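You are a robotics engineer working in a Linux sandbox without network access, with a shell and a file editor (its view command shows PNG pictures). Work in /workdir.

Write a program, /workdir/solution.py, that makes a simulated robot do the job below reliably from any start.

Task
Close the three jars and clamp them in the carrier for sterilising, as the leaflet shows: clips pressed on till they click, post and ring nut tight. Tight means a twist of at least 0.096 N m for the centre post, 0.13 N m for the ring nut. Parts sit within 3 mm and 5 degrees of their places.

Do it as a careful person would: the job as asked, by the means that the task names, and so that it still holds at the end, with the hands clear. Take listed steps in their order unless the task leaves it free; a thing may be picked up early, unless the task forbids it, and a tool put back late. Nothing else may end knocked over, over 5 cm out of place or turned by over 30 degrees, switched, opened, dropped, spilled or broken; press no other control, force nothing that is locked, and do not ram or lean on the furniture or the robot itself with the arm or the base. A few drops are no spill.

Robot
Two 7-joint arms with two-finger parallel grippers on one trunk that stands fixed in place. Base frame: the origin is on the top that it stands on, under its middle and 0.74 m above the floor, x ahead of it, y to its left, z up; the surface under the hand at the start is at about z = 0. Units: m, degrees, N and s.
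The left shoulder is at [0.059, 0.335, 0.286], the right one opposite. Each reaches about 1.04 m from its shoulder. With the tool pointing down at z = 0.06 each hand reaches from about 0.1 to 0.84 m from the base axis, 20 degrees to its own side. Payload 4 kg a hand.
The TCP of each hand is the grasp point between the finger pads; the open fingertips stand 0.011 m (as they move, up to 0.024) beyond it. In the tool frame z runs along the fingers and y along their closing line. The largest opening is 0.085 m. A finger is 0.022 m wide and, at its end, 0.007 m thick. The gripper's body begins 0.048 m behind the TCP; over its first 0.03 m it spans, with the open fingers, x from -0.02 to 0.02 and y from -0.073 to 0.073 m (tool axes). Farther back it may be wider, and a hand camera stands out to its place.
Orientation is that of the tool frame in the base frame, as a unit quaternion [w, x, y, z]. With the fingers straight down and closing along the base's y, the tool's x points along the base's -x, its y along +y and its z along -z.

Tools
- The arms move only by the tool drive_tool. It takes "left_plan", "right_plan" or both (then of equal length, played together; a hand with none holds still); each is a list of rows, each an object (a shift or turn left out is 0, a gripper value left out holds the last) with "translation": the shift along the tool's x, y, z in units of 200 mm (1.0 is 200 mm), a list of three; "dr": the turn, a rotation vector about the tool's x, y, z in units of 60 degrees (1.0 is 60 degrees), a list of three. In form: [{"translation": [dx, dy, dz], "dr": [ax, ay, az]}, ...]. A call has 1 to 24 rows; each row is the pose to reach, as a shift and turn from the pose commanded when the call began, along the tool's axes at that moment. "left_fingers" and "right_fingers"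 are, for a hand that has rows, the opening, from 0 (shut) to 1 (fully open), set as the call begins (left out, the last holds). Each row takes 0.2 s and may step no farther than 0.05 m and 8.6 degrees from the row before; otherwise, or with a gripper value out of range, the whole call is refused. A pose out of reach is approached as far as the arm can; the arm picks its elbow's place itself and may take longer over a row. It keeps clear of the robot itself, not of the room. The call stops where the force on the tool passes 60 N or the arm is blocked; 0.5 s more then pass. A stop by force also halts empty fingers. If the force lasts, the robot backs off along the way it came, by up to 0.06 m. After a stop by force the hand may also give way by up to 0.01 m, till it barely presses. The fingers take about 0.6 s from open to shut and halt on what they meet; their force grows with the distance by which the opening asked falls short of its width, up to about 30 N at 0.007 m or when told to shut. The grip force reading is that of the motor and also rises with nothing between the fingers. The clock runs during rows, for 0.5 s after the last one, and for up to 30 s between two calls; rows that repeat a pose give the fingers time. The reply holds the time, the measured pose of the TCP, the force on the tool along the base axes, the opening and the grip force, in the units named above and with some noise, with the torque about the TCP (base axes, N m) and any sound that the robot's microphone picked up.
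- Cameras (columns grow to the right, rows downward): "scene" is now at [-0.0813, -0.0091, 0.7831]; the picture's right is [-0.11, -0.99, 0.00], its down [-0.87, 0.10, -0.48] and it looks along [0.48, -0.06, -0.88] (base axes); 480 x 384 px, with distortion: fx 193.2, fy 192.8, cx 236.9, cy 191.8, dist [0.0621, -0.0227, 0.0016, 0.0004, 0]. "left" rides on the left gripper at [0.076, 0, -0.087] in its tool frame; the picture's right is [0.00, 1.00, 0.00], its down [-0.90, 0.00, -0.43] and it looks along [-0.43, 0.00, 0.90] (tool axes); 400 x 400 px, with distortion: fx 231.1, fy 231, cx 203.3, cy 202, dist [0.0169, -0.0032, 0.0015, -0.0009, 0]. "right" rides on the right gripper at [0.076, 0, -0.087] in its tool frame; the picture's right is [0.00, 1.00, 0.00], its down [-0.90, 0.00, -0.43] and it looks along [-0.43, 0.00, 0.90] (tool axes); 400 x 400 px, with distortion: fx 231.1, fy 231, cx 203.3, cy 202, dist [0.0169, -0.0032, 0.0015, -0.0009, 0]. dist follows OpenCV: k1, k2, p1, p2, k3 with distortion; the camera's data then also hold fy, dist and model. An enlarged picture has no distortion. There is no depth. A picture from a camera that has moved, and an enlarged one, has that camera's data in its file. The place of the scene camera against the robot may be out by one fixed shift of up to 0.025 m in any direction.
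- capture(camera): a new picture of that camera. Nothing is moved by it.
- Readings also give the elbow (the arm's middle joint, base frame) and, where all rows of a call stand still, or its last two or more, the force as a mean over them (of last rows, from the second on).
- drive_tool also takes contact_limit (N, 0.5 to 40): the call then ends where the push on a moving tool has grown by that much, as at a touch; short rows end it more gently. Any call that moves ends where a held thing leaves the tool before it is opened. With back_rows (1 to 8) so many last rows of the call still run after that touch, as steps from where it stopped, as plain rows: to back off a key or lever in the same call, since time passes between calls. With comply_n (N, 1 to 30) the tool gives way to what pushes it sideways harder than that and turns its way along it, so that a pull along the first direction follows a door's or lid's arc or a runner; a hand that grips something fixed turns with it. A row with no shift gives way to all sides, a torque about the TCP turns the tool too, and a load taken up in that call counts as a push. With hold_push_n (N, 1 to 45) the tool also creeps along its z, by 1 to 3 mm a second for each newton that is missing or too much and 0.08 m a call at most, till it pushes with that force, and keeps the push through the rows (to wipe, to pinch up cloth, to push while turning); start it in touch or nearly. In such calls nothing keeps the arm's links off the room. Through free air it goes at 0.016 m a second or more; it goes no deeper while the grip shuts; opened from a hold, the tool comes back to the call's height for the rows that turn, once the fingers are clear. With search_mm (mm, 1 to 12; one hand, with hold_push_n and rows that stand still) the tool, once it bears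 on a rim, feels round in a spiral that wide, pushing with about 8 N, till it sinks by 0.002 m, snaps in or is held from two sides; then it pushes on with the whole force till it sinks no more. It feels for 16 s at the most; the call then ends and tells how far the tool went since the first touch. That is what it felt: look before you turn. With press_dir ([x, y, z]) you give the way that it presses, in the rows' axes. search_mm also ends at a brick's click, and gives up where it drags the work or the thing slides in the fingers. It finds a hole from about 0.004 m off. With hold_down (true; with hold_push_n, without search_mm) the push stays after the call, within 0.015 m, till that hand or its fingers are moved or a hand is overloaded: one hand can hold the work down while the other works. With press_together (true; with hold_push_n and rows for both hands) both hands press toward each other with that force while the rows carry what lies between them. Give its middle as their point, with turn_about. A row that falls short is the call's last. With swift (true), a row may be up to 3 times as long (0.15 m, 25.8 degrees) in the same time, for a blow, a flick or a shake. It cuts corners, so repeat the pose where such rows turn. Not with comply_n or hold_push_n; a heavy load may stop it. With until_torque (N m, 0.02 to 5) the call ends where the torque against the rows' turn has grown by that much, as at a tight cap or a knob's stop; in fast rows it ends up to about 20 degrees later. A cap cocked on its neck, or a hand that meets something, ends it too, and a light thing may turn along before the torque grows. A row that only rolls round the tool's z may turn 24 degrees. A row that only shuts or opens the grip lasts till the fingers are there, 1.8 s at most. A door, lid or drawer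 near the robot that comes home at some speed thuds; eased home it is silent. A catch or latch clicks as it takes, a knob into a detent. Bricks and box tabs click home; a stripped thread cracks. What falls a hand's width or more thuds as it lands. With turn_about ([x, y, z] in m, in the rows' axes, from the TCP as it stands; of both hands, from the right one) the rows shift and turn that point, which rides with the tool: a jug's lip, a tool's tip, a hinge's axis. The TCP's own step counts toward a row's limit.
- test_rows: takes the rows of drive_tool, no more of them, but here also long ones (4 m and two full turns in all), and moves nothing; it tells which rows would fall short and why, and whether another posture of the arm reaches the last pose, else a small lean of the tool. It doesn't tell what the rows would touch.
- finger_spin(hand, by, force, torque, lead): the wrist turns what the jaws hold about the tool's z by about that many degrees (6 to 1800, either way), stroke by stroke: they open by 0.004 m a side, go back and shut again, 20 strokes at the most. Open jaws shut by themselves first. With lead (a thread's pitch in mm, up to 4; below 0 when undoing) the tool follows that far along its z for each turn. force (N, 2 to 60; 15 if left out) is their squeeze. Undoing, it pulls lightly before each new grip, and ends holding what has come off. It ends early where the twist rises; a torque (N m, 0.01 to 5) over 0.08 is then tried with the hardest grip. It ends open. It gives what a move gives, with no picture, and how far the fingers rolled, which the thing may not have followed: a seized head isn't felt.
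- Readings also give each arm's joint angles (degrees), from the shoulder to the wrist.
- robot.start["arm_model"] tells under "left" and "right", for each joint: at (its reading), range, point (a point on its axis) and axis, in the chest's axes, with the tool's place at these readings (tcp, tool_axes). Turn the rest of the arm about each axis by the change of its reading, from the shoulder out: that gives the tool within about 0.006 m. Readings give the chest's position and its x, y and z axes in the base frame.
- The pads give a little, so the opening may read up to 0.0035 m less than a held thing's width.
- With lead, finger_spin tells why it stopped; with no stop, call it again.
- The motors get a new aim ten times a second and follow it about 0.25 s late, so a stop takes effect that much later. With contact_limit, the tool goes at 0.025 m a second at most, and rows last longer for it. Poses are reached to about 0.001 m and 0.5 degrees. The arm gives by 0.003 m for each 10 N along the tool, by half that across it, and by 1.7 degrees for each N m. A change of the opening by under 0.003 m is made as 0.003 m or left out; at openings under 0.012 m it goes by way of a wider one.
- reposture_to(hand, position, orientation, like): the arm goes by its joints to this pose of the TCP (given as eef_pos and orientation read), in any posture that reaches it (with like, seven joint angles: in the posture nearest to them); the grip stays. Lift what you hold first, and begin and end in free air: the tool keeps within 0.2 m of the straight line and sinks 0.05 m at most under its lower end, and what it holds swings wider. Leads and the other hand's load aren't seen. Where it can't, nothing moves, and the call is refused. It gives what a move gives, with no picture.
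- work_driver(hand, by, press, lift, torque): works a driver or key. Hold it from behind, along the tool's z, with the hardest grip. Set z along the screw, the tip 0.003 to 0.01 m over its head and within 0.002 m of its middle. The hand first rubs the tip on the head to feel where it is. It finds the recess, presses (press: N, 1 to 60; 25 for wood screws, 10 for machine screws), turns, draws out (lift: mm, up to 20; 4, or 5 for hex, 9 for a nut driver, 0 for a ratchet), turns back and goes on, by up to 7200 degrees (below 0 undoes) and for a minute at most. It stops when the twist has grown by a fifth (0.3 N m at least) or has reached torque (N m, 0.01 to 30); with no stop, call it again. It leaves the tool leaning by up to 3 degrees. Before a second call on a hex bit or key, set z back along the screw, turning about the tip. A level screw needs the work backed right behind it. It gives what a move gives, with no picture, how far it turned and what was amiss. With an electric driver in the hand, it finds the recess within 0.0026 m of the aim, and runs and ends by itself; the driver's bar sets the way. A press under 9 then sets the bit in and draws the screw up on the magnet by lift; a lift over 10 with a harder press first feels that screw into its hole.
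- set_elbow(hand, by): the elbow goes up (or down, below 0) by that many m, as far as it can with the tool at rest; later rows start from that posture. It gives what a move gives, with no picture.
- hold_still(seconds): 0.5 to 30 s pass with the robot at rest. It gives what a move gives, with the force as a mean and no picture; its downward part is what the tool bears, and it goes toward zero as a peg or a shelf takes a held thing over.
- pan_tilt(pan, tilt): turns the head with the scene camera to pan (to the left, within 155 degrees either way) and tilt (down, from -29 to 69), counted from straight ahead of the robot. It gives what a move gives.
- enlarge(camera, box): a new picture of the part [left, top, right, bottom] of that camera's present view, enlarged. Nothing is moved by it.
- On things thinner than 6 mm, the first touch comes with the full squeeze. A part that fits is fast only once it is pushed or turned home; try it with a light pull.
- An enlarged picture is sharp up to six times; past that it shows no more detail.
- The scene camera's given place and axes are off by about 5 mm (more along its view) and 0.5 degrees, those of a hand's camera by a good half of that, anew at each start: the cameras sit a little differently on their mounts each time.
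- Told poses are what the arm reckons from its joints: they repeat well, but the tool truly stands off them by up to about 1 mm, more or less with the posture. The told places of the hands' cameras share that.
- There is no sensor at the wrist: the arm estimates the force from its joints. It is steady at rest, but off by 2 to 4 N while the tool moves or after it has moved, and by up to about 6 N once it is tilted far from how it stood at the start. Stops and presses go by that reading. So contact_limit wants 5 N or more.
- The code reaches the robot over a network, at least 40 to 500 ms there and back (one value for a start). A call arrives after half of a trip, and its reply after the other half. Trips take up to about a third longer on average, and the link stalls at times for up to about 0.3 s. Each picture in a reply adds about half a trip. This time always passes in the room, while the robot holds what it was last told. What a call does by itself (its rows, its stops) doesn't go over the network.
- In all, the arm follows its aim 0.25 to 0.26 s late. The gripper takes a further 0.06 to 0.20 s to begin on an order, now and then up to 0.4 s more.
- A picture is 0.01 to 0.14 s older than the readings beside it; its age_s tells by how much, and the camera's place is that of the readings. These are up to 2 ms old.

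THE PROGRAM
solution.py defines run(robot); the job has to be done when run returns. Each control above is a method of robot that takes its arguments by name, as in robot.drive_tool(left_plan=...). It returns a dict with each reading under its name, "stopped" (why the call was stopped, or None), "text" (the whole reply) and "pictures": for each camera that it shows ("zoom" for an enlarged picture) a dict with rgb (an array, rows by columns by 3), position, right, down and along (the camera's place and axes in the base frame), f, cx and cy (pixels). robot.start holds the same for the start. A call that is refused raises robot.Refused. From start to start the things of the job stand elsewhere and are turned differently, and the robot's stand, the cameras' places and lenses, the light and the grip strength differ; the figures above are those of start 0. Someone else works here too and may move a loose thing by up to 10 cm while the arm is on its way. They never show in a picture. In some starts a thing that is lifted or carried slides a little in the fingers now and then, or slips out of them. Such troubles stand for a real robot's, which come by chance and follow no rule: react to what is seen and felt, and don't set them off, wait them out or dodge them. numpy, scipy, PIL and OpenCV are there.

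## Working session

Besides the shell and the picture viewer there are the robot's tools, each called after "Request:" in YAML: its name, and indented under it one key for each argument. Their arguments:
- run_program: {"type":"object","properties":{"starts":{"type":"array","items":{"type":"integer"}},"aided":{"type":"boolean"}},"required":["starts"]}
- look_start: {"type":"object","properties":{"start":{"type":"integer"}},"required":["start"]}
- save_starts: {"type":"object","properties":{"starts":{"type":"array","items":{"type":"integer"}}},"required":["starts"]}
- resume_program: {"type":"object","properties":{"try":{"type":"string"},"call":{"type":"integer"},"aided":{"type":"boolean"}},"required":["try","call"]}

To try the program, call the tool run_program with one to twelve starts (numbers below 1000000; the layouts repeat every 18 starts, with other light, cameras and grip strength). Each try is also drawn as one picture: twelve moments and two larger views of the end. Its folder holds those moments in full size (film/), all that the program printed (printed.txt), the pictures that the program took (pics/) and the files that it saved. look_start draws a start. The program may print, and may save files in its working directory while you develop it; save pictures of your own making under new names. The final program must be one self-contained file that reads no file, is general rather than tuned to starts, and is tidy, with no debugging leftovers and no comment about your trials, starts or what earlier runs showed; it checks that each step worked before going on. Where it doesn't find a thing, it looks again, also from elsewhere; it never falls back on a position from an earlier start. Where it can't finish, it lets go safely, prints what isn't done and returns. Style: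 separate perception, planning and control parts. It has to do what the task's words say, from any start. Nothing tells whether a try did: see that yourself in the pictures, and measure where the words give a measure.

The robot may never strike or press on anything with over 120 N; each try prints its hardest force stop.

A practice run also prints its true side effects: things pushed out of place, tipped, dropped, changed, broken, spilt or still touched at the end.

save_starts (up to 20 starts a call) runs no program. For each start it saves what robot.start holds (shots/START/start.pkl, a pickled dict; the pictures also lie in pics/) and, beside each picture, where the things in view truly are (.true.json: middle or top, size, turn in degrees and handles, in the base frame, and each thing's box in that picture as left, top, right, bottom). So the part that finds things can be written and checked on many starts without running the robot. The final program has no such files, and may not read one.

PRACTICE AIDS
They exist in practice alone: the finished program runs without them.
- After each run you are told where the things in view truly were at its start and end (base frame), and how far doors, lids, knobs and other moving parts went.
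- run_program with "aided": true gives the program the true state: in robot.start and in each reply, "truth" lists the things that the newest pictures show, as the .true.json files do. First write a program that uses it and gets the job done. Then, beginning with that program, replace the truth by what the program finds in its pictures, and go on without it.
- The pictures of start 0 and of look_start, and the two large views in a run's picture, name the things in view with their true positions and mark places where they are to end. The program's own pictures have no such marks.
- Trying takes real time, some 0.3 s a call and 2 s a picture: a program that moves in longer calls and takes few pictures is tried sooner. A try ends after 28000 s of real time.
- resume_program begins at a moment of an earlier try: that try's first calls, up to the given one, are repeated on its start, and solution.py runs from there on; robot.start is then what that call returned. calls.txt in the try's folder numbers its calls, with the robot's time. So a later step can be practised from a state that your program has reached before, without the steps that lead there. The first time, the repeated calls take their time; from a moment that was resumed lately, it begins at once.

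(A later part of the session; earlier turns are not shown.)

```bash
cd /workdir && wc -l src/* && cat build.sh && cat src/00_head.py src/10_geometry.py src/20_parts.py
```

```text
   24 src/00_head.py
  218 src/10_geometry.py
   76 src/20_parts.py
  116 src/30_picture.py
  120 src/32_fit.py
  212 src/34_search.py
  103 src/40_kin.py
  281 src/42_space.py
   51 src/44_views.py
   76 src/46_grips.py
  142 src/50_arm.py
 1419 total
#!/bin/bash
# build.sh [experiment file]: without one, the final program
cd /workdir
if [ -n "$1" ]; then cat $(ls src/*.py | grep -v 90_) dev/dbg.py "$@" > solution.py; else cat src/*.py > solution.py; fi
python3 -m py_compile solution.py && rm -rf __pycache__
"""Closes three jars and clamps them in the sterilising carrier.

The steps follow the leaflet: centre post, jars, seals, lids, clips, holder, ring nut.
Lengths are in metres and angles in degrees; a pose is a 4 x 4 matrix in the base frame.
"""
import copy
import functools
import itertools

import cv2
import numpy as np
from scipy import ndimage
from scipy.optimize import least_squares
from scipy.spatial import ConvexHull
from scipy.spatial.transform import Rotation

MM = 0.001
X, Y, Z = np.eye(3)


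class Setback(Exception):
    """A step did not work out, but may be tried again."""


# ======================================================================================
# Geometry
# ======================================================================================

def norm(v):
    return np.linalg.norm(v, axis=-1)


def unit(v):
    v = np.asarray(v, float)
    return v / np.maximum(norm(v), 1e-12)[..., None]


def wrap(angle, period=360.0):
    return (angle + period / 2) % period - period / 2


def heading(angle):
    return np.array([np.cos(np.radians(angle)), np.sin(np.radians(angle)), 0.0])


def bearing(v):
    return np.degrees(np.arctan2(v[1], v[0]))


def angle_between(a, b):
    return np.degrees(np.arccos(np.clip(np.sum(unit(a) * unit(b), axis=-1), -1, 1)))


def shift(x, y=None, z=None):
    pose = np.eye(4)
    pose[:3, 3] = x if y is None else (x, y, z)
    return pose


def turn(axis, angle):
    pose = np.eye(4)
    pose[:3, :3] = Rotation.from_rotvec(unit(axis) * np.radians(angle)).as_matrix()
    return pose


def frame(origin, y_axis, z_axis):
    """The pose with this z axis and a y axis as near to the given one as can be."""
    z_axis = unit(z_axis)
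    x_axis = unit(np.cross(y_axis, z_axis))
    pose = shift(origin)
    pose[:3, :3] = np.c_[x_axis, np.cross(z_axis, x_axis), z_axis]
    return pose


def inverse(pose):
    return np.linalg.inv(pose)


def carry(pose, points):
    """Points (n, 3) moved by a pose, or by each of a stack of poses."""
    points = np.asarray(points, float)
    moved = points @ np.swapaxes(pose[..., :3, :3], -1, -2)
    return moved + (pose[..., None, :3, 3] if points.ndim > 1 else pose[..., :3, 3])


def twist(vector):
    """The small move given by a shift and a rotation vector (radians)."""
    pose = shift(vector[:3])
    pose[:3, :3] = Rotation.from_rotvec(vector[3:]).as_matrix()
    return pose


def turn_vector(a, b):
    """The rotation vector, in the axes of a, that turns pose a into pose b."""
    return Rotation.from_matrix(a[:3, :3].T @ b[:3, :3]).as_rotvec(degrees=True)


def gap(a, b):
    """The distance and the angle between two poses."""
    return norm(a[:3, 3] - b[:3, 3]), norm(turn_vector(a, b))


def turned_about(pose, point, axis, angle):
    return shift(point) @ turn(axis, angle) @ shift(-np.asarray(point)) @ pose


def line(a, b, step=0.04, angle=7.5, extra_turns=0):
    """Evenly spaced poses from just after a to b; whole turns about the vertical may be added."""
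    swing = Rotation.from_matrix(b[:3, :3] @ a[:3, :3].T)
    spin = 2 * np.degrees(np.arctan2(*swing.as_quat(canonical=True)[2:]))
    lean = (Rotation.from_euler("z", -spin, degrees=True) * swing).as_rotvec(degrees=True)
    spin += 360 * extra_turns
    count = max(norm(b[:3, 3] - a[:3, 3]) / step, np.hypot(spin, norm(lean)) / angle, 1)
    share = np.linspace(0, 1, int(np.ceil(count - 1e-6)) + 1)[1:, None]
    turns = (Rotation.from_rotvec(share * spin * Z, degrees=True)
             * Rotation.from_rotvec(share * lean, degrees=True))
    poses = np.tile(np.eye(4), (len(share), 1, 1))
    poses[:, :3, :3] = turns.as_matrix() @ a[:3, :3]
    poses[:, :3, 3] = a[:3, 3] + share * (b[:3, 3] - a[:3, 3])
    return poses


def polyline(poses, **spacing):
    return np.concatenate([line(a, b, **spacing) for a, b in zip(poses, poses[1:])])


def ticks(low, high, spacing):
    """The middles of equal stretches, none longer than spacing."""
    count = max(1, int(np.ceil((high - low) / spacing - 1e-6)))
    return low + (np.arange(count) + 0.5) * (high - low) / count


def spokes(radius, spacing):
    angles = ticks(0, 2 * np.pi, min(spacing / radius, 0.5))
    return np.c_[np.cos(angles), np.sin(angles), 0 * angles]


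def edge_rows(pose, points, tangents, bulge=0.0):
    """Rows of point, tangent and bulge; the outline of a round body lies a bulge beside its centre line."""
    tangents = np.broadcast_to(tangents, points.shape) @ pose[:3, :3].T
    return np.c_[carry(pose, points), tangents, np.full(len(points), bulge)]


class Box:
    """A box given by its extents along the axes of a pose."""

    def __init__(self, xs, ys, zs, pose=np.eye(4), scale=1.0):
        low, high = np.sort(np.array([xs, ys, zs], float) * scale).T
        self.half = (high - low) / 2
        self.pose = pose @ shift((high + low) / 2)

    def distance(self, points):
        beyond = np.abs((points - self.pose[:3, 3]) @ self.pose[:3, :3]) - self.half
        return norm(np.maximum(beyond, 0)) + np.minimum(beyond.max(-1), 0)

    def corners(self):
        return carry(self.pose, np.array(list(itertools.product((-1, 1), repeat=3))) * self.half)

    def surface(self, spacing):
        steps = [np.linspace(-h, h, int(np.ceil(2 * h / spacing)) + 1) for h in self.half]
        grid = np.stack(np.meshgrid(*steps), -1).reshape(-1, 3)
        return carry(self.pose, grid[(np.abs(grid) > self.half - 1e-9).any(1)])

    def edges(self, spacing):
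        rows = []
        for axis, signs in itertools.product(range(3), itertools.product((-1, 1), repeat=2)):
            if self.half[axis] > 1.5 * MM:
                along = ticks(-self.half[axis], self.half[axis], spacing)[:, None] * np.eye(3)[axis]
                rows.append(edge_rows(self.pose, along + np.insert(signs, axis, 0) * self.half, np.eye(3)[axis]))
        return np.concatenate(rows)


class Cylinder:
    """A cylinder or tube round the z axis of a pose; its sizes are given in millimetres."""

    def __init__(self, radius, heights, bore=0.0, pose=np.eye(4)):
        self.radius, self.bore, self.pose = radius * MM, bore * MM, pose
        self.low, self.high = np.array(heights) * MM
        self.walls = [self.radius, self.bore] if bore else [self.radius]

    def distance(self, points):
        local = (points - self.pose[:3, 3]) @ self.pose[:3, :3]
        r, z = norm(local[..., :2]), local[..., 2]
        across = np.maximum(r - self.radius, self.bore - r) if self.bore else r - self.radius
        along = np.maximum(z - self.high, self.low - z)
        return np.hypot(np.maximum(across, 0), np.maximum(along, 0)) + np.minimum(np.maximum(across, along), 0)

    def surface(self, spacing):
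        heights = np.linspace(self.low, self.high, int(np.ceil((self.high - self.low) / spacing)) + 1)
        circles = [(self.radius, z) for z in heights]
        circles += itertools.product(np.arange(self.bore or spacing / 2, self.radius, spacing), (self.low, self.high))
        return carry(self.pose, np.concatenate([r * spokes(r, spacing) + z * Z for r, z in circles]))

    def edges(self, spacing):
        rows = [edge_rows(self.pose, r * spokes(r, spacing) + z * Z, np.cross(Z, spokes(r, spacing)))
                for r, z in itertools.product(self.walls, (self.low, self.high))]
        axis = ticks(self.low, self.high, spacing)[:, None] * Z
        return np.concatenate(rows + [edge_rows(self.pose, axis, Z, side * self.radius) for side in (1, -1)])


class Circle:
    """An edge alone, round the z axis of a pose; its sizes are given in millimetres."""

    def __init__(self, radius, height, pose=np.eye(4)):
        self.radius, self.height, self.pose = radius * MM, height * MM, pose

    def edges(self, spacing):
        out = spokes(self.radius, spacing)
        return edge_rows(self.pose, self.radius * out + self.height * Z, np.cross(Z, out))


class Torus:
    """A ring of round section about the z axis of a pose; its sizes are given in millimetres."""

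    def __init__(self, radius, thickness, pose):
        self.radius, self.tube, self.pose = radius * MM, thickness / 2 * MM, pose

    def distance(self, points):
        local = (points - self.pose[:3, 3]) @ self.pose[:3, :3]
        return np.hypot(norm(local[..., :2]) - self.radius, local[..., 2]) - self.tube

    def surface(self, spacing):
        out = spokes(self.radius, spacing)
        return carry(self.pose, np.concatenate([self.radius * out + self.tube * n for n in (out, -out, Z, -Z)]))

    def edges(self, spacing):
        out = spokes(self.radius, spacing)
        return np.concatenate([edge_rows(self.pose, self.radius * out, np.cross(Z, out), side * self.tube)
                               for side in (1, -1)])


def moved(solid, pose):
    twin = copy.copy(solid)
    twin.pose = pose @ solid.pose
    return twin


def nearest(solids, points):
    """The signed distance from each point to the nearest of some solids."""
    return np.min([solid.distance(points) for solid in solids], axis=0)


# ======================================================================================
# The parts
# ======================================================================================

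def block(xs, ys, zs, pose=np.eye(4)):
    return Box(xs, ys, zs, pose, scale=MM)


class Kind:
    """A kind of part, in a frame that has z up and its origin under the middle when it stands.

    solids give its shape; where it is of glass, shown are the edges that can be seen and opaque
    what hides things. A turn about z by period leaves it as it was (0: any turn does).
    rests are the directions in its frame that may point up when it lies on the table.
    colour is a hue, the spread of that hue and the least saturation.
    """

    def __init__(self, name, solids, period, rests=(Z,), colour=None, shown=None, opaque=None, spacing=2 * MM):
        self.name, self.solids, self.period, self.rests, self.colour = name, solids, period, unit(rests), colour
        self.glass, self.opaque = shown is not None, solids if opaque is None else opaque
        self.edges = np.concatenate([solid.edges(spacing) for solid in shown or solids])
        self.surface = np.concatenate([solid.surface(1.5 * spacing) for solid in solids])
        self.hull = self.surface[ConvexHull(self.surface).vertices]
        self.extents = np.c_[self.hull.min(0), self.hull.max(0)]
        self.middle = self.extents.mean(1) * (1 if period == 360 else Z)
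        self.radius = norm(self.hull - self.middle).max()
        self.outline = self.surface[::len(self.surface) // 150 + 1]


RED, ORANGE, BRASS, GREEN, PALE_GREEN = (4, 7, 0.35), (20, 6, 0.6), (42, 10, 0.85), (145, 25, 0.4), (130, 45, 0.2)
BOARD_TOP = 0.01
CARRIER_ON_BOARD = shift(0.04, 0, BOARD_TOP) @ turn(Z, 60)
RING_PLACES = [turn(Z, angle) @ shift(57 * MM, 0, 0) for angle in (0, 120, 240)]

BOARD = Kind("board", [block((-150, 150), (-350, 350), (0, 10))], 180, spacing=8 * MM)
STICKS = Kind("sticks", [block((-30, 30), (side * 8, side * 14), (-8, 0)) for side in (1, -1)], 180)
CARRIER = Kind("carrier", [Cylinder(98, (0, 6.5)), Cylinder(95, (6.5, 8.7)), Cylinder(11, (8.7, 14.3)), Cylinder(4, (14.3, 29))]
               + [Cylinder(31.2, (8.7, 18.7), 29, place) for place in RING_PLACES], 120, spacing=4 * MM)
POST = Kind("post", [Cylinder(9, (0, 97)), Cylinder(4, (97, 123)), Cylinder(2.9, (123, 124.3))], 0, (Z, X), BRASS)
JAR = Kind("jar", [Cylinder(27.5, (0, 66.5)), Cylinder(31, (66.5, 70.5)), Cylinder(22.5, (70.5, 80))], 0,
           (Z, X + 0.05 * Z), RED, opaque=[Cylinder(24.9, (4.5, 59.5))],
           shown=[Cylinder(24.9, (4.5, 59.5)), Cylinder(27.5, (1, 65)), Circle(31, 66.5), Circle(31, 70.5),
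                  Circle(22.7, 70.5), Circle(21.4, 79.8), Circle(20, 78)])
SEAL = Kind("seal", [Cylinder(30.5, (0, 2.5), 23.1), block((30, 37.7), (-5, 5), (0, 2.5))], 360, colour=ORANGE)
LID = Kind("lid", [Cylinder(30.7, (0, 12.3)), Cylinder(12.1, (12.3, 15))], 0, (Z, -Z), PALE_GREEN, opaque=[],
           shown=[Cylinder(30.7, (0.2, 10.7)), Circle(29, 12.4), Circle(24.6, 0), Circle(23.7, 7.8),
                  Circle(12.1, 12.3), Circle(12.1, 15)])
CLIP = Kind("clip", [block((-34, 34), (-7, 7), (26, 28)), block((-9, 9), (-7, 7), (38, 40))]
            + [block((side * a, side * b), (-7, 7), zs) for side in (1, -1)
               for a, b, zs in ((32.4, 34, (0, 26)), (30.4, 32.4, (1, 3)), (7, 9, (28, 38)))], 180, (Z, Y, X, -Z))
HOLDER = Kind("holder", [Cylinder(14, (0, 16.2), 4.4)]
              + [block((12, 65.8), (-7.5, 7.5), (0.5, 3.8), turn(Z, angle)) for angle in (0, 120, 240)], 120, (Z, -Z), GREEN)
NUT = Kind("nut", [Cylinder(13.9, (0, 14.1)), Cylinder(12, (14.1, 17.2)), Torus(15.9, 6.4, shift(0, 0, 34.1 * MM) @ turn(X, 90))],
           180, (Z, Y, Y + 0.8 * X, Y - 0.8 * X), BRASS)


class Part:
    """One thing on the table, with its pose as last seen; a part that has gone missing is lost."""

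    def __init__(self, kind, pose):
        self.kind, self.pose = kind, pose
        self.held = self.lost = self.fitted = False

    def middle(self):
        return carry(self.pose, self.kind.middle)

    def placed(self, solids):
        return [moved(solid, self.pose) for solid in solids]

    def tilt(self):
        return angle_between(self.pose[:3, 2], Z)

    def bounds(self):
        return Box(*self.kind.extents, self.pose)
```

```bash
cd /workdir && cat src/30_picture.py src/32_fit.py
```

```text
# ======================================================================================
# Perception: pictures
# ======================================================================================

CLEAR_EDGE = 5.0
EDGE_DIRECTIONS = 12


def told_pose(data):
    """The camera's frame (right, down, along) as a picture's data give it."""
    return frame(data["position"], data["down"], data["along"])


class Camera:
    """A camera; error is the move from where it is told to be to where it truly is."""

    def __init__(self, name, data, tool=None):
        self.name, self.error = name, np.eye(4)
        self.f, self.centre = data["f"], np.array([data["cx"], data["cy"]])
        self.size = np.array(data["rgb"].shape[1::-1])
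        self.mount = told_pose(data) if tool is None else inverse(tool) @ told_pose(data)

    def window(self, tool, target, radius):
        """The box to enlarge so that it shows a ball, as nearly as the field of view allows."""
        seen = carry(inverse(tool @ self.mount @ self.error), target)
        depth = max(seen[2], radius)
        share = np.clip(2 * self.f * radius * max(norm(seen), depth) / depth ** 2 / self.size.min(), 1 / 6, 1)
        size = np.ceil(share * self.size)
        corner = np.clip(np.round(self.centre + self.f * seen[:2] / depth - size / 2), 0, self.size - size)
        return [int(v) for v in (*corner, *(corner + size))]


class Picture:
    """An enlarged, and so undistorted, picture. hand holds the solids of the gripper that it shows."""

    def __init__(self, data, camera, hand=()):
        self.camera, self.hand = camera, hand
        self.rgb = np.asarray(data["rgb"], np.float32)
        self.told = told_pose(data)
        self.f, self.centre = data["f"], np.array([data["cx"], data["cy"]])
        self.size = np.array(self.rgb.shape[1::-1])

    @property
    def pose(self):
        return self.told @ self.camera.error

    @property
    def tool(self):
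        return self.told @ inverse(self.camera.mount)

    def tones(self):
        """Brightness, red over green and yellow over blue, all as logarithms."""
        return np.log(self.rgb + 12) @ np.float32([[1 / 3, 1, 0.5], [1 / 3, -1, 0.5], [1 / 3, 0, -1]])

    def slopes(self):
        """The structure tensor (xx, xy, yy) of the tones, in units of the picture's grain."""
        smooth = cv2.GaussianBlur(self.tones, (0, 0), 0.9)
        across, down = (cv2.Sobel(smooth, -1, *order, scale=1 / 8) for order in ((1, 0), (0, 1)))
        grain = np.maximum(np.percentile(np.hypot(across, down), 35, axis=(0, 1)), 0.002).astype(np.float32)
        across, down = across / grain, down / grain
        return np.dstack([(a * b).sum(-1) for a, b in ((across, across), (across, down), (down, down))])

    def contrast(self, pixels, normals):
        """The strength of edges at pixels (n, m, 2) that run square to normals (n, 2)."""
        xx, xy, yy = np.moveaxis(cv2.remap(self.slopes, pixels.astype(np.float32), None, cv2.INTER_CUBIC), -1, 0)
        nx, ny = normals.T[..., None]
        across = nx * nx * xx + 2 * nx * ny * xy + ny * ny * yy
        return np.sqrt(np.maximum(across - 1.5 * (xx + yy - across), 0))

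    def edge_maps(self, reach):
        """For each of some directions, how clearly an edge with that normal stands out within reach pixels."""
        xx, xy, yy = np.moveaxis(self.slopes, -1, 0)
        total, maps = xx + yy + 1e-6, []
        disc = cv2.getStructuringElement(cv2.MORPH_ELLIPSE, (2 * reach + 1,) * 2)
        for nx, ny in np.float32([heading(180 * k / EDGE_DIRECTIONS)[:2] for k in range(EDGE_DIRECTIONS)]):
            aligned = (nx * nx * xx + 2 * nx * ny * xy + ny * ny * yy) / total
            near = cv2.dilate(aligned ** 6 * total / (total + CLEAR_EDGE ** 2), disc)
            maps.append(cv2.GaussianBlur(near, (0, 0), reach / 2) - cv2.blur(near, (10 * reach + 21,) * 2))
        return np.stack(maps)

    def colour_map(self, hue, spread, least):
        hues, saturations, _ = np.moveaxis(cv2.cvtColor(cv2.GaussianBlur(self.rgb, (0, 0), 1), cv2.COLOR_RGB2HSV), -1, 0)
        return np.exp(-0.5 * (wrap(hues - hue) / spread) ** 2) * np.clip(4 * saturations / least - 3, 0, 1)

    def project(self, points, pose=None):
        pose = self.pose if pose is None else pose
        seen = (points - pose[:3, 3]) @ pose[:3, :3]
        return self.centre + self.f * seen[..., :2] / np.maximum(seen[..., 2:], 1e-3)

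    def inside(self, pixels, border=2):
        return ((pixels > border) & (pixels < self.size - 1 - border)).all(-1)

    def on_level(self, pixels, height):
        """Where the rays through pixels meet a level plane."""
        rays = np.c_[(np.reshape(pixels, (-1, 2)) - self.centre) / self.f, np.ones(np.size(pixels) // 2)] @ self.pose[:3, :3].T
        return self.pose[:3, 3] + rays * ((height - self.pose[2, 3]) / np.minimum(rays[:, 2:], -1e-3))


def hidden(points, eye, solids, reach=0.12):
    """Whether any of the solids lies on the first stretch of the way from each point to the eye."""
    if not len(solids):
        return np.zeros(len(points), bool)
    way, gone = unit(eye - points), np.full(len(points), 0.6 * MM)
    length, blocked = np.minimum(norm(eye - points) - 0.03, reach), np.zeros(len(points), bool)
    for _ in range(40):
        live = np.flatnonzero(~blocked & (gone < length))
        if not len(live):
            break
        free = nearest(solids, points[live] + gone[live, None] * way[live])
        blocked[live] = free < -0.1 * MM
        gone[live] += np.maximum(free, 0) + 0.7 * MM
    return blocked


# ======================================================================================
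# Perception: fitting a part's edges to pictures
# ======================================================================================

ARM_ERROR = 0.6 * MM


def outline(edges, pose, eye):
    """The points and tangents of a part's edges as an eye sees them."""
    points, tangents = carry(pose, edges[..., :3]), edges[..., 3:6] @ np.swapaxes(pose[..., :3, :3], -1, -2)
    bulge, aside = edges[..., 6:], np.cross(tangents, points - eye)
    sine = np.clip(bulge / np.maximum(norm(aside), MM)[..., None], -0.5, 0.5)
    return points + bulge * (np.sqrt(1 - sine ** 2) * unit(aside) + sine * np.cross(tangents, unit(aside))), tangents


def visible_edges(kind, pose, picture, blockers=()):
    eye = picture.pose[:3, 3]
    points, tangents = outline(kind.edges, pose, eye)
    keep = picture.inside(picture.project(points)) & (norm(np.cross(tangents, unit(points - eye))) > 0.25)
    for solids, place, reach in ((kind.opaque, pose, 2 * kind.radius), (picture.hand, picture.tool, 0.25),
                                 (blockers, np.eye(4), 0.2)):
        local = inverse(place)
        keep[keep] = ~hidden(carry(local, points[keep]), carry(local, eye), solids, reach)
    return kind.edges[keep]


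class Trace:
    """A part's visible edges in one picture, matched to the edges that the picture shows."""

    def __init__(self, kind, pose, picture, blockers=()):
        self.picture, self.edges = picture, visible_edges(kind, pose, picture, blockers)
        self.offset = np.zeros(2)

    def project(self, pose):
        """Sets the edges' places and normals in the picture, and its pixels per metre there."""
        self.camera = self.picture.pose @ shift(*self.offset, 0)
        self.points, tangents = outline(self.edges, pose, self.camera[:3, 3])
        self.pixels = self.picture.project(self.points, self.camera)
        along = unit(self.picture.project(self.points + MM * tangents, self.camera) - self.pixels)
        self.normals = np.c_[-along[:, 1], along[:, 0]]
        self.seen = (self.points - self.camera[:3, 3]) @ self.camera[:3, :3]
        self.scale = self.picture.f / np.maximum(self.seen[:, 2], 0.02)

    def match(self, pose, reach):
        """For each edge point the distance to the likeliest edge in the picture, and its weight."""
        self.project(pose)
        spread = max(reach * np.median(self.scale), 0.9)
        steps = np.arange(-int(2 * spread) - 2, int(2 * spread) + 3)
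        strength = self.picture.contrast(self.pixels[:, None] + steps[:, None] * self.normals[:, None], self.normals)
        before, here, after = strength[:, :-2], strength[:, 1:-1], strength[:, 2:]
        places = steps[1:-1] + np.clip((after - before) / np.maximum(4 * here - 2 * before - 2 * after, 1e-6), -0.5, 0.5)
        weights = ((here > before) & (here >= after)) * here ** 2 / (here ** 2 + CLEAR_EDGE ** 2)
        weights = weights * np.exp(-0.5 * (places / spread) ** 2)
        best = np.arange(len(weights)), (weights * here ** 0.25).argmax(1)
        return places[best] / self.scale, weights[best]

    def levers(self, centre):
        """How the edges move along their normals as the part moves, and as the camera does."""
        ray = self.seen[:, :2] / self.seen[:, 2:]
        push = np.c_[self.normals, -(self.normals * ray).sum(1)]
        world = push @ self.camera[:3, :3].T
        return np.c_[world, np.cross(self.points - centre, world)], -np.c_[push, np.cross(self.seen, push)]


def leeway(shifts, turns, axes=np.eye(4)):
    """The weights that tie a fit to its first guess, from the expected errors (mm, degrees) along some axes."""
    spread = np.r_[np.broadcast_to(shifts, 3) * MM, np.radians(np.broadcast_to(turns, 3))]
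    return np.kron(np.eye(2), axes[:3, :3].T) / spread[:, None]


FREE = leeway(10, 15)
STANDING = leeway((10, 10, 0.3), (0.2, 0.2, 15))


class Fit:
    """The pose of a part that agrees best with some pictures. score is the share of its edges that show."""

    REACHES = (3 * MM, 1.5 * MM, 0.8 * MM, 0.4 * MM)

    def __init__(self, kind, guess, pictures, ties=FREE, reaches=REACHES, blockers=(), calibrate=False):
        self.kind, self.guess, self.pose, self.ties = kind, guess, guess, ties
        self.calibrate, self.traces = calibrate, []
        offsets = {}
        for reach in reaches:
            self.traces = [Trace(kind, self.pose, picture, blockers) for picture in pictures]
            self.traces = [trace for trace in self.traces if len(trace.edges) > 5]
            for trace in self.traces:
                trace.offset = offsets.setdefault(trace.picture, trace.offset)
            for _ in range(3):
                self.improve(reach)
        weights = np.concatenate([trace.match(self.pose, 0.4 * MM)[1] for trace in self.traces] + [np.zeros(1)])
        self.score, self.support = weights.mean(), len(weights)

    def improve(self, reach):
        """One least-squares step for the pose, a small offset of each picture and perhaps the camera's error."""
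        centre, count = carry(self.pose, self.kind.middle), 12 + 2 * len(self.traces)
        gone = np.r_[centre - carry(self.guess, self.kind.middle),
                     Rotation.from_matrix(self.pose[:3, :3] @ self.guess[:3, :3].T).as_rotvec()]
        rows, wanted = [np.c_[self.ties, np.zeros((6, count - 6))]], [-self.ties @ gone]
        mounting = leeway(2, 0.3) if self.calibrate else leeway(1e-4, 1e-4)
        error = self.traces[0].picture.camera.error if self.calibrate and self.traces else np.eye(4)
        rows.append(np.c_[np.zeros((6, 6)), mounting, np.zeros((6, count - 12))])
        wanted.append(-mounting @ np.r_[error[:3, 3], np.radians(turn_vector(np.eye(4), error))])
        for index, trace in enumerate(self.traces):
            misses, weights = trace.match(self.pose, reach)
            weights = np.sqrt(weights * min(1, 30 / len(weights))) / (0.8 * reach)
            part, camera = trace.levers(centre)
            own = np.eye(count)[12 + 2 * index:14 + 2 * index]
            rows += [(np.c_[part, camera, np.zeros((len(part), count - 12))] + camera[:, :2] @ own) * weights[:, None],
                     own / ARM_ERROR]
            wanted += [misses * weights, -trace.offset / ARM_ERROR]
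        rows, wanted = np.concatenate(rows), np.concatenate(wanted)
        step = np.linalg.solve(rows.T @ rows, rows.T @ wanted)
        self.pose = shift(centre) @ twist(step[:6]) @ shift(-centre) @ self.pose
        for trace, change in zip(self.traces, step[12:].reshape(-1, 2)):
            trace.offset += change
        if self.calibrate and self.traces:
            self.traces[0].picture.camera.error = error @ twist(step[6:12])
```

```bash
cd /workdir && cat src/34_search.py src/40_kin.py
```

```text
# ======================================================================================
# Perception: searching pictures for a part
# ======================================================================================

PATCH = 0.08


def grid(*axes):
    return np.stack(np.meshgrid(*axes, indexing="ij"), -1).reshape(-1, len(axes))


def ball_directions(count):
    height = ticks(-1, 1, 2 / count)
    angle = np.pi * (3 - np.sqrt(5)) * np.arange(count)
    return np.c_[np.sqrt(1 - height ** 2)[:, None] * np.c_[np.cos(angle), np.sin(angle)], height]


def thinned(items, count):
    return items[np.linspace(0, len(items) - 1, count).astype(int)]


def stretches(features, count):
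    """Weights (count, n) that average over groups of like rows, the groups being grown from far-apart seeds."""
    seeds = [features[norm(features - features.mean(0)).argmax()]]
    while len(seeds) < count:
        seeds.append(features[norm(features[:, None] - np.array(seeds)).min(1).argmax()])
    for _ in range(4):
        weights = np.exp(-(norm(features - np.array(seeds)[:, None]) / 0.3) ** 2) + 1e-12
        weights /= weights.sum(0)
        weights /= weights.sum(1, keepdims=True)
        seeds = weights @ features
    return weights


class Template:
    """For each side from which a kind may be seen, a sample of the edges that show, sorted into stretches."""

    SIDES = ball_directions(150)
    STRETCHES = 7

    def __init__(self, kind):
        eyes = kind.middle + 0.3 * self.SIDES[:, None]
        points, tangents = outline(kind.edges, np.eye(4), eyes)
        shows = norm(np.cross(tangents, unit(points - eyes))) > 0.6
        shows[shows] = ~hidden(points[shows], np.broadcast_to(eyes, points.shape)[shows], kind.opaque)
        self.kind, self.weights = kind, []
        self.samples = np.array([thinned(np.flatnonzero(row), 64) for row in shows])
        for side, seen, sample in zip(self.SIDES, points, self.samples):
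            flat = frame(kind.middle, Z, side)[:3, :2]
            doubled = 2 * np.arctan2(*(tangents[sample] @ flat).T)
            features = np.c_[seen[sample] @ flat / kind.radius, 0.4 * np.cos(doubled), 0.4 * np.sin(doubled)]
            self.weights.append(stretches(features, self.STRETCHES))
        self.weights = np.array(self.weights)
        inner = grid(*(ticks(low, high, 2.5 * MM) for low, high in kind.extents))
        self.core = thinned(inner[nearest(kind.opaque or kind.solids, inner) < -0.7 * MM], 23) if kind.colour else None

    def project(self, poses, picture):
        """For each pose the edge points that show, the directions of their normals, and the stretches' weights."""
        eye = picture.pose[:3, 3]
        sides = (np.einsum("nji,nj->ni", poses[:, :3, :3], eye - carry(poses, self.kind.middle)) @ self.SIDES.T).argmax(1)
        points, tangents = outline(self.kind.edges[self.samples[sides]], poses, eye)
        along = picture.project(points + MM * tangents) - picture.project(points)
        normals = np.round(np.arctan2(along[..., 0], -along[..., 1]) / np.pi * EDGE_DIRECTIONS)
        return points, normals.astype(np.int32) % EDGE_DIRECTIONS, self.weights[sides]


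@functools.cache
def template(kind):
    return Template(kind)


def weighted_samples(picture, maps, points, layers, weights, shifts):
    """Sums (poses, sums, shifts) over what some layers of maps hold where shifted points show in a picture."""
    maps[:, [0, -1]] = maps[:, :, [0, -1]] = 0
    points, moves = np.float32(carry(inverse(picture.pose), points))[..., None], np.float32(shifts @ picture.pose[:3, :3]).T
    sums, (_, height, width) = [], maps.shape
    for batch in np.array_split(np.arange(len(points)), len(points) * len(shifts) // 2000 + 1):
        scale = np.float32(picture.f) / np.maximum(points[batch, :, 2] + moves[2], 0.01)
        column, row = (np.clip((points[batch, :, k] + moves[k]) * scale + np.float32(picture.centre[k] + 0.5),
                               0, size - 1).astype(np.int32) for k, size in enumerate((width, height)))
        sums.append(np.float32(weights[batch]) @ maps.take((layers[batch, :, None] * height + row) * width + column))
    return np.concatenate(sums)


class Scan:
    """Rates many poses of a part at once, by its colour and by the edges within a tolerance of its outline."""

    def __init__(self, pictures, tolerance):
        self.edges, self.colours = {}, {}
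        for picture in pictures:
            distance = (picture.pose[2, 3] - 0.02) / max(-picture.pose[2, 2], 0.5)
            self.edges[picture] = picture.edge_maps(max(1, round(tolerance * picture.f / distance)))

    def blank(self, points):
        """Disregards what the pictures show within the outline of some points."""
        for picture, maps in self.edges.items():
            if (carry(inverse(picture.pose), points)[:, 2] > 0.02).all():
                covered = np.zeros(maps.shape[1:], np.uint8)
                cv2.fillConvexPoly(covered, cv2.convexHull(picture.project(points).astype(np.int32)), 1)
                maps[:, cv2.dilate(covered, np.ones((7, 7))) > 0] = 0

    def edge_share(self, kind, poses, shifts, picture):
        """How much of the outline shows; a stretch that is missing altogether counts heavily."""
        shares = weighted_samples(picture, self.edges[picture], *template(kind).project(poses, picture), shifts)
        return np.exp(np.log(np.maximum(shares, 0) + 0.03).mean(1)) - 0.03

    def colour_share(self, kind, poses, shifts, picture):
        if (picture, kind.colour) not in self.colours:
            self.colours[picture, kind.colour] = picture.colour_map(*kind.colour)[None]
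        points = carry(poses, template(kind).core)
        layers = np.zeros(points.shape[:2], np.int32)
        return weighted_samples(picture, self.colours[picture, kind.colour], points, layers,
                                layers[:, None] + 1 / layers.shape[1], shifts)[:, 0]

    def rate(self, kind, poses, shifts):
        """The rating of each pose, moved by each shift."""
        total, views = np.zeros((len(poses), len(shifts))), np.zeros(len(shifts))
        middles = carry(poses, kind.middle).mean(0) + shifts
        around = middles + 0.8 * kind.radius * np.array([X, Y, -X, -Y])[:, None]
        for picture in self.edges:
            weight = picture.inside(picture.project(around)).mean(0) ** 3
            in_view = weight > 0.1
            if in_view.any():
                rating = self.edge_share(kind, poses, shifts[in_view], picture)
                if kind.colour:
                    rating += 0.3 * self.colour_share(kind, poses, shifts[in_view], picture)
                total[:, in_view] += weight[in_view] * rating
                views += weight * in_view
        return total / np.maximum(views, 0.4)


@functools.cache
def attitudes(kind, leans=(0,)):
    """Poses of a kind in all its rests and turns, with its middle above the origin and its foot at z = 0."""
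    poses = []
    for rest in kind.rests:
        level = inverse(frame(np.zeros(3), np.cross(rest, X + 0.1 * Y), rest)) @ shift(-kind.middle)
        span = norm(np.cross(kind.hull - kind.middle, rest)).max()
        for yaw in ticks(0, kind.period if abs(rest[2]) == 1 else 360, np.degrees(7 * MM / span)):
            poses += [turn(heading(yaw + way), lean) @ turn(Z, yaw) @ level
                      for lean in leans for way in range(0, 360, 45 if lean else 360)]
    poses = np.array(poses)
    poses[:, 2, 3] -= carry(poses, kind.hull)[..., 2].min(1)
    return poses


def difference(kind, a, b):
    """How far two poses of a kind differ, as far as its shape lets one tell."""
    return nearest(kind.solids, carry(inverse(a) @ b, kind.outline)).max()


def peaks(kind, scan, poses, shifts, count, apart):
    """The best rated of some poses and shifts, none of them like a better one."""
    ratings = scan.rate(kind, poses, shifts)
    found = []
    for index in np.argsort(-ratings.max(1))[:30 * count]:
        pose = shift(shifts[ratings[index].argmax()]) @ poses[index]
        if len(found) < count and all(difference(kind, pose, other) > apart for other in found):
            found.append(pose)
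    return found


def polished(kind, scan, pose):
    """Climbs from a pose to a better rated one nearby; gives the rating and that pose."""
    for step in (2.5 * MM, 1.5 * MM, 1.0 * MM):
        middle, moves = carry(pose, kind.middle), grid(*[(-1, 0, 1)] * 3)
        poses = np.tile(np.eye(4), (len(moves), 1, 1))
        poses[:, :3, :3] = Rotation.from_rotvec(1.5 * step / kind.radius * moves).as_matrix()
        poses = shift(middle) @ poses @ shift(-middle) @ pose
        ratings = scan.rate(kind, poses, step * moves)
        best = np.unravel_index(ratings.argmax(), ratings.shape)
        pose = shift(step * moves[best[1]]) @ poses[best[0]]
    return ratings.max(), pose


def guesses(kind, point, pictures, spread=0.014):
    """Likely poses of a kind that rests in any attitude near a point: (rating, pose), the best first."""
    across = ticks(-spread, spread, 3.5 * MM)
    rough = peaks(kind, Scan(pictures, 2.2 * MM), shift(point) @ attitudes(kind, (0, 13, 26)),
                  grid(across, across, (-5 * MM, 0, 5 * MM)), 12, 3 * MM)
    scan = Scan(pictures, 1.0 * MM)
    return sorted((polished(kind, scan, pose) for pose in rough), key=lambda guess: -guess[0])


def convincing(fit):
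    """Whether a fit shows the part itself, and not just edges of other things."""
    scan, here = Scan([trace.picture for trace in fit.traces], 0.6 * MM), (fit.kind, fit.pose[None], np.zeros((1, 3)))
    if not scan.edges:
        return False
    share = np.mean([scan.edge_share(*here, picture) for picture in scan.edges])
    colour = np.mean([scan.colour_share(*here, picture) for picture in scan.edges]) if fit.kind.colour else 1
    return np.sqrt(fit.score * max(share, 0)) * min(1, colour / 0.3) > (0.18 if fit.kind.glass else 0.27)


def identify(kind, point, pictures, blockers=()):
    """The best fit of a kind that rests in any attitude near a point."""
    return max((Fit(kind, pose, pictures, reaches=Fit.REACHES[1:], blockers=blockers)
                for _, pose in guesses(kind, point, pictures)[:3]), key=lambda fit: fit.score)


def sightings(kind, scan, places, leans=(0,)):
    """Where in the square patches round some places a kind may lie: (rating, pose), the best first."""
    across = ticks(-PATCH / 2, PATCH / 2, 3.4 * MM)
    shifts, poses, found = grid(across, across, (0,)), attitudes(kind, leans), []
    for place in places:
        ratings = scan.rate(kind, shift(place) @ poses, shifts)
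        best = ratings.max(0).reshape(len(across), -1)
        for index in np.flatnonzero((best == ndimage.maximum_filter(best, 7)) & (best > 0.1)):
            found.append((best.flat[index], shift(place + shifts[index]) @ poses[ratings[:, index].argmax()]))
    return sorted(found, key=lambda sighting: -sighting[0])


# ======================================================================================
# Planning: the arm
# ======================================================================================

def skew(v):
    return np.cross(np.eye(3), v)


def about(axis, angles):
    """Rotation matrices about one axis, for an array of angles in radians."""
    k = skew(axis)
    return np.eye(3) + np.sin(angles)[..., None, None] * k + (1 - np.cos(angles))[..., None, None] * (k @ k)


class Kinematics:
    """One seven-joint arm. Postures are arrays (n, 7) of joint angles."""

    def __init__(self, model, chest):
        self.rest = np.array(model["at"])
        self.low, self.high = np.array(model["range"]).T
        self.points = carry(chest, model["point"])
        self.axes = unit(np.array(model["axis"]) @ chest[:3, :3].T)
        self.tool = chest @ frame(model["tcp"], *model["tool_axes"][1:])
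        upright, points, axes = (part[0] for part in self.forward(np.zeros((1, 7))))
        self.upright = upright[:3, :3]
        self.signs = np.sign(axes.sum(1))
        self.shoulder = points[1]
        self.lengths = norm(np.diff([points[1], points[3], points[5], upright[:3, 3]], axis=0))

    def forward(self, postures):
        """The tool's poses, and a point on each joint's axis with that axis."""
        angles = np.radians(postures - self.rest)
        rot, origin = np.tile(np.eye(3), (len(angles), 1, 1)), np.zeros((len(angles), 3))
        points, axes = [], []
        for joint, (point, axis) in enumerate(zip(self.points, self.axes)):
            points.append(rot @ point + origin)
            axes.append(rot @ axis)
            rot = rot @ about(axis, angles[:, joint])
            origin = points[-1] - rot @ point
        poses = np.tile(np.eye(4), (len(angles), 1, 1))
        poses[:, :3, :3], poses[:, :3, 3] = rot, origin
        return poses @ self.tool, np.stack(points, 1), np.stack(axes, 1)

    def nudge(self, postures, target):
        """The least joint motion towards a pose, and how far off the tool was before it."""
        tool, points, axes = self.forward(postures)
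        spin = np.cross(tool[:, :3, :3], target[..., :3, :3], axis=-2).sum(-1) / 2
        error = np.c_[target[..., :3, 3] - tool[:, :3, 3], spin]
        levers = np.concatenate([np.cross(axes, tool[:, None, :3, 3] - points), axes], -1)
        weights = np.linalg.solve(np.swapaxes(levers, 1, 2) @ levers + 2e-5 * np.eye(6), error[..., None])
        return postures + np.degrees(levers @ weights)[..., 0], norm(error)

    def follow(self, postures, path):
        """How the arm, from each posture, takes a path of poses: (n, rows, 7), and whether it can."""
        trace, able = [], np.ones(len(postures), bool)
        for target in path:
            before = postures
            for _ in range(3):
                postures, error = self.nudge(postures, target)
            able &= (error < 0.003) & (np.abs(postures - before).max(1) < 35)
            trace.append(postures)
        return np.stack(trace, 1), able

    def slack(self, postures):
        """The distance to the nearest joint stop."""
        return np.minimum(postures - self.low, self.high - postures).min(-1)

    def within_reach(self, poses):
        """Whether the elbow can bend and stretch far enough for each of a stack of poses."""
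        upper, fore, hand = self.lengths
        span = norm(poses[:, :3, 3] - hand * poses[:, :3, 2] - self.shoulder)
        bend = np.degrees(np.arccos(np.clip((span ** 2 - upper ** 2 - fore ** 2) / (2 * upper * fore), -1, 1)))
        return (bend > self.low[3] + 15) & (bend < self.high[3] - 7)

    def postures(self, target, swivel_step=12):
        """A spread of postures that reach a pose."""
        upper, fore, hand = self.lengths
        reach = target[:3, 3] - hand * target[:3, 2] - self.shoulder
        span = norm(reach)
        if not abs(upper - fore) < span < upper + fore:
            return np.zeros((0, 7))
        along = (span ** 2 + upper ** 2 - fore ** 2) / (2 * span)
        across = frame(self.shoulder, Z, reach)[:3, :2]
        swivel = np.radians(np.arange(-90, 91, swivel_step))
        elbow = along * unit(reach) + np.sqrt(upper ** 2 - along ** 2) * np.c_[np.sin(swivel), np.cos(swivel)] @ across.T
        found = []
        for shoulder_side, wrist_side in itertools.product((1, -1), repeat=2):
            rot, angles = np.tile(np.eye(3), (len(elbow), 1, 1)), []
            for link, side in ((elbow, shoulder_side), (reach - elbow, 1), (target[:3, 2], wrist_side)):
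                x, y, z = np.einsum("nji,nj->in", rot, np.broadcast_to(unit(link), elbow.shape))
                angles += [np.arctan2(side * y, side * x), side * np.arccos(np.clip(z, -1, 1))]
                rot = rot @ about(Z, angles[-2]) @ about(Y, angles[-1])
            rest = np.swapaxes(rot, 1, 2) @ target[:3, :3] @ self.upright.T
            angles.append(np.arctan2(rest[:, 1, 0], rest[:, 0, 0]))
            found.append(np.degrees(angles).T * self.signs)
        found = np.concatenate(found)
        found = found[self.slack(found) > -3]
        for _ in range(4):
            found, error = self.nudge(found, target)
        return found[(error < 0.001) & (self.slack(found) > 0)]
```

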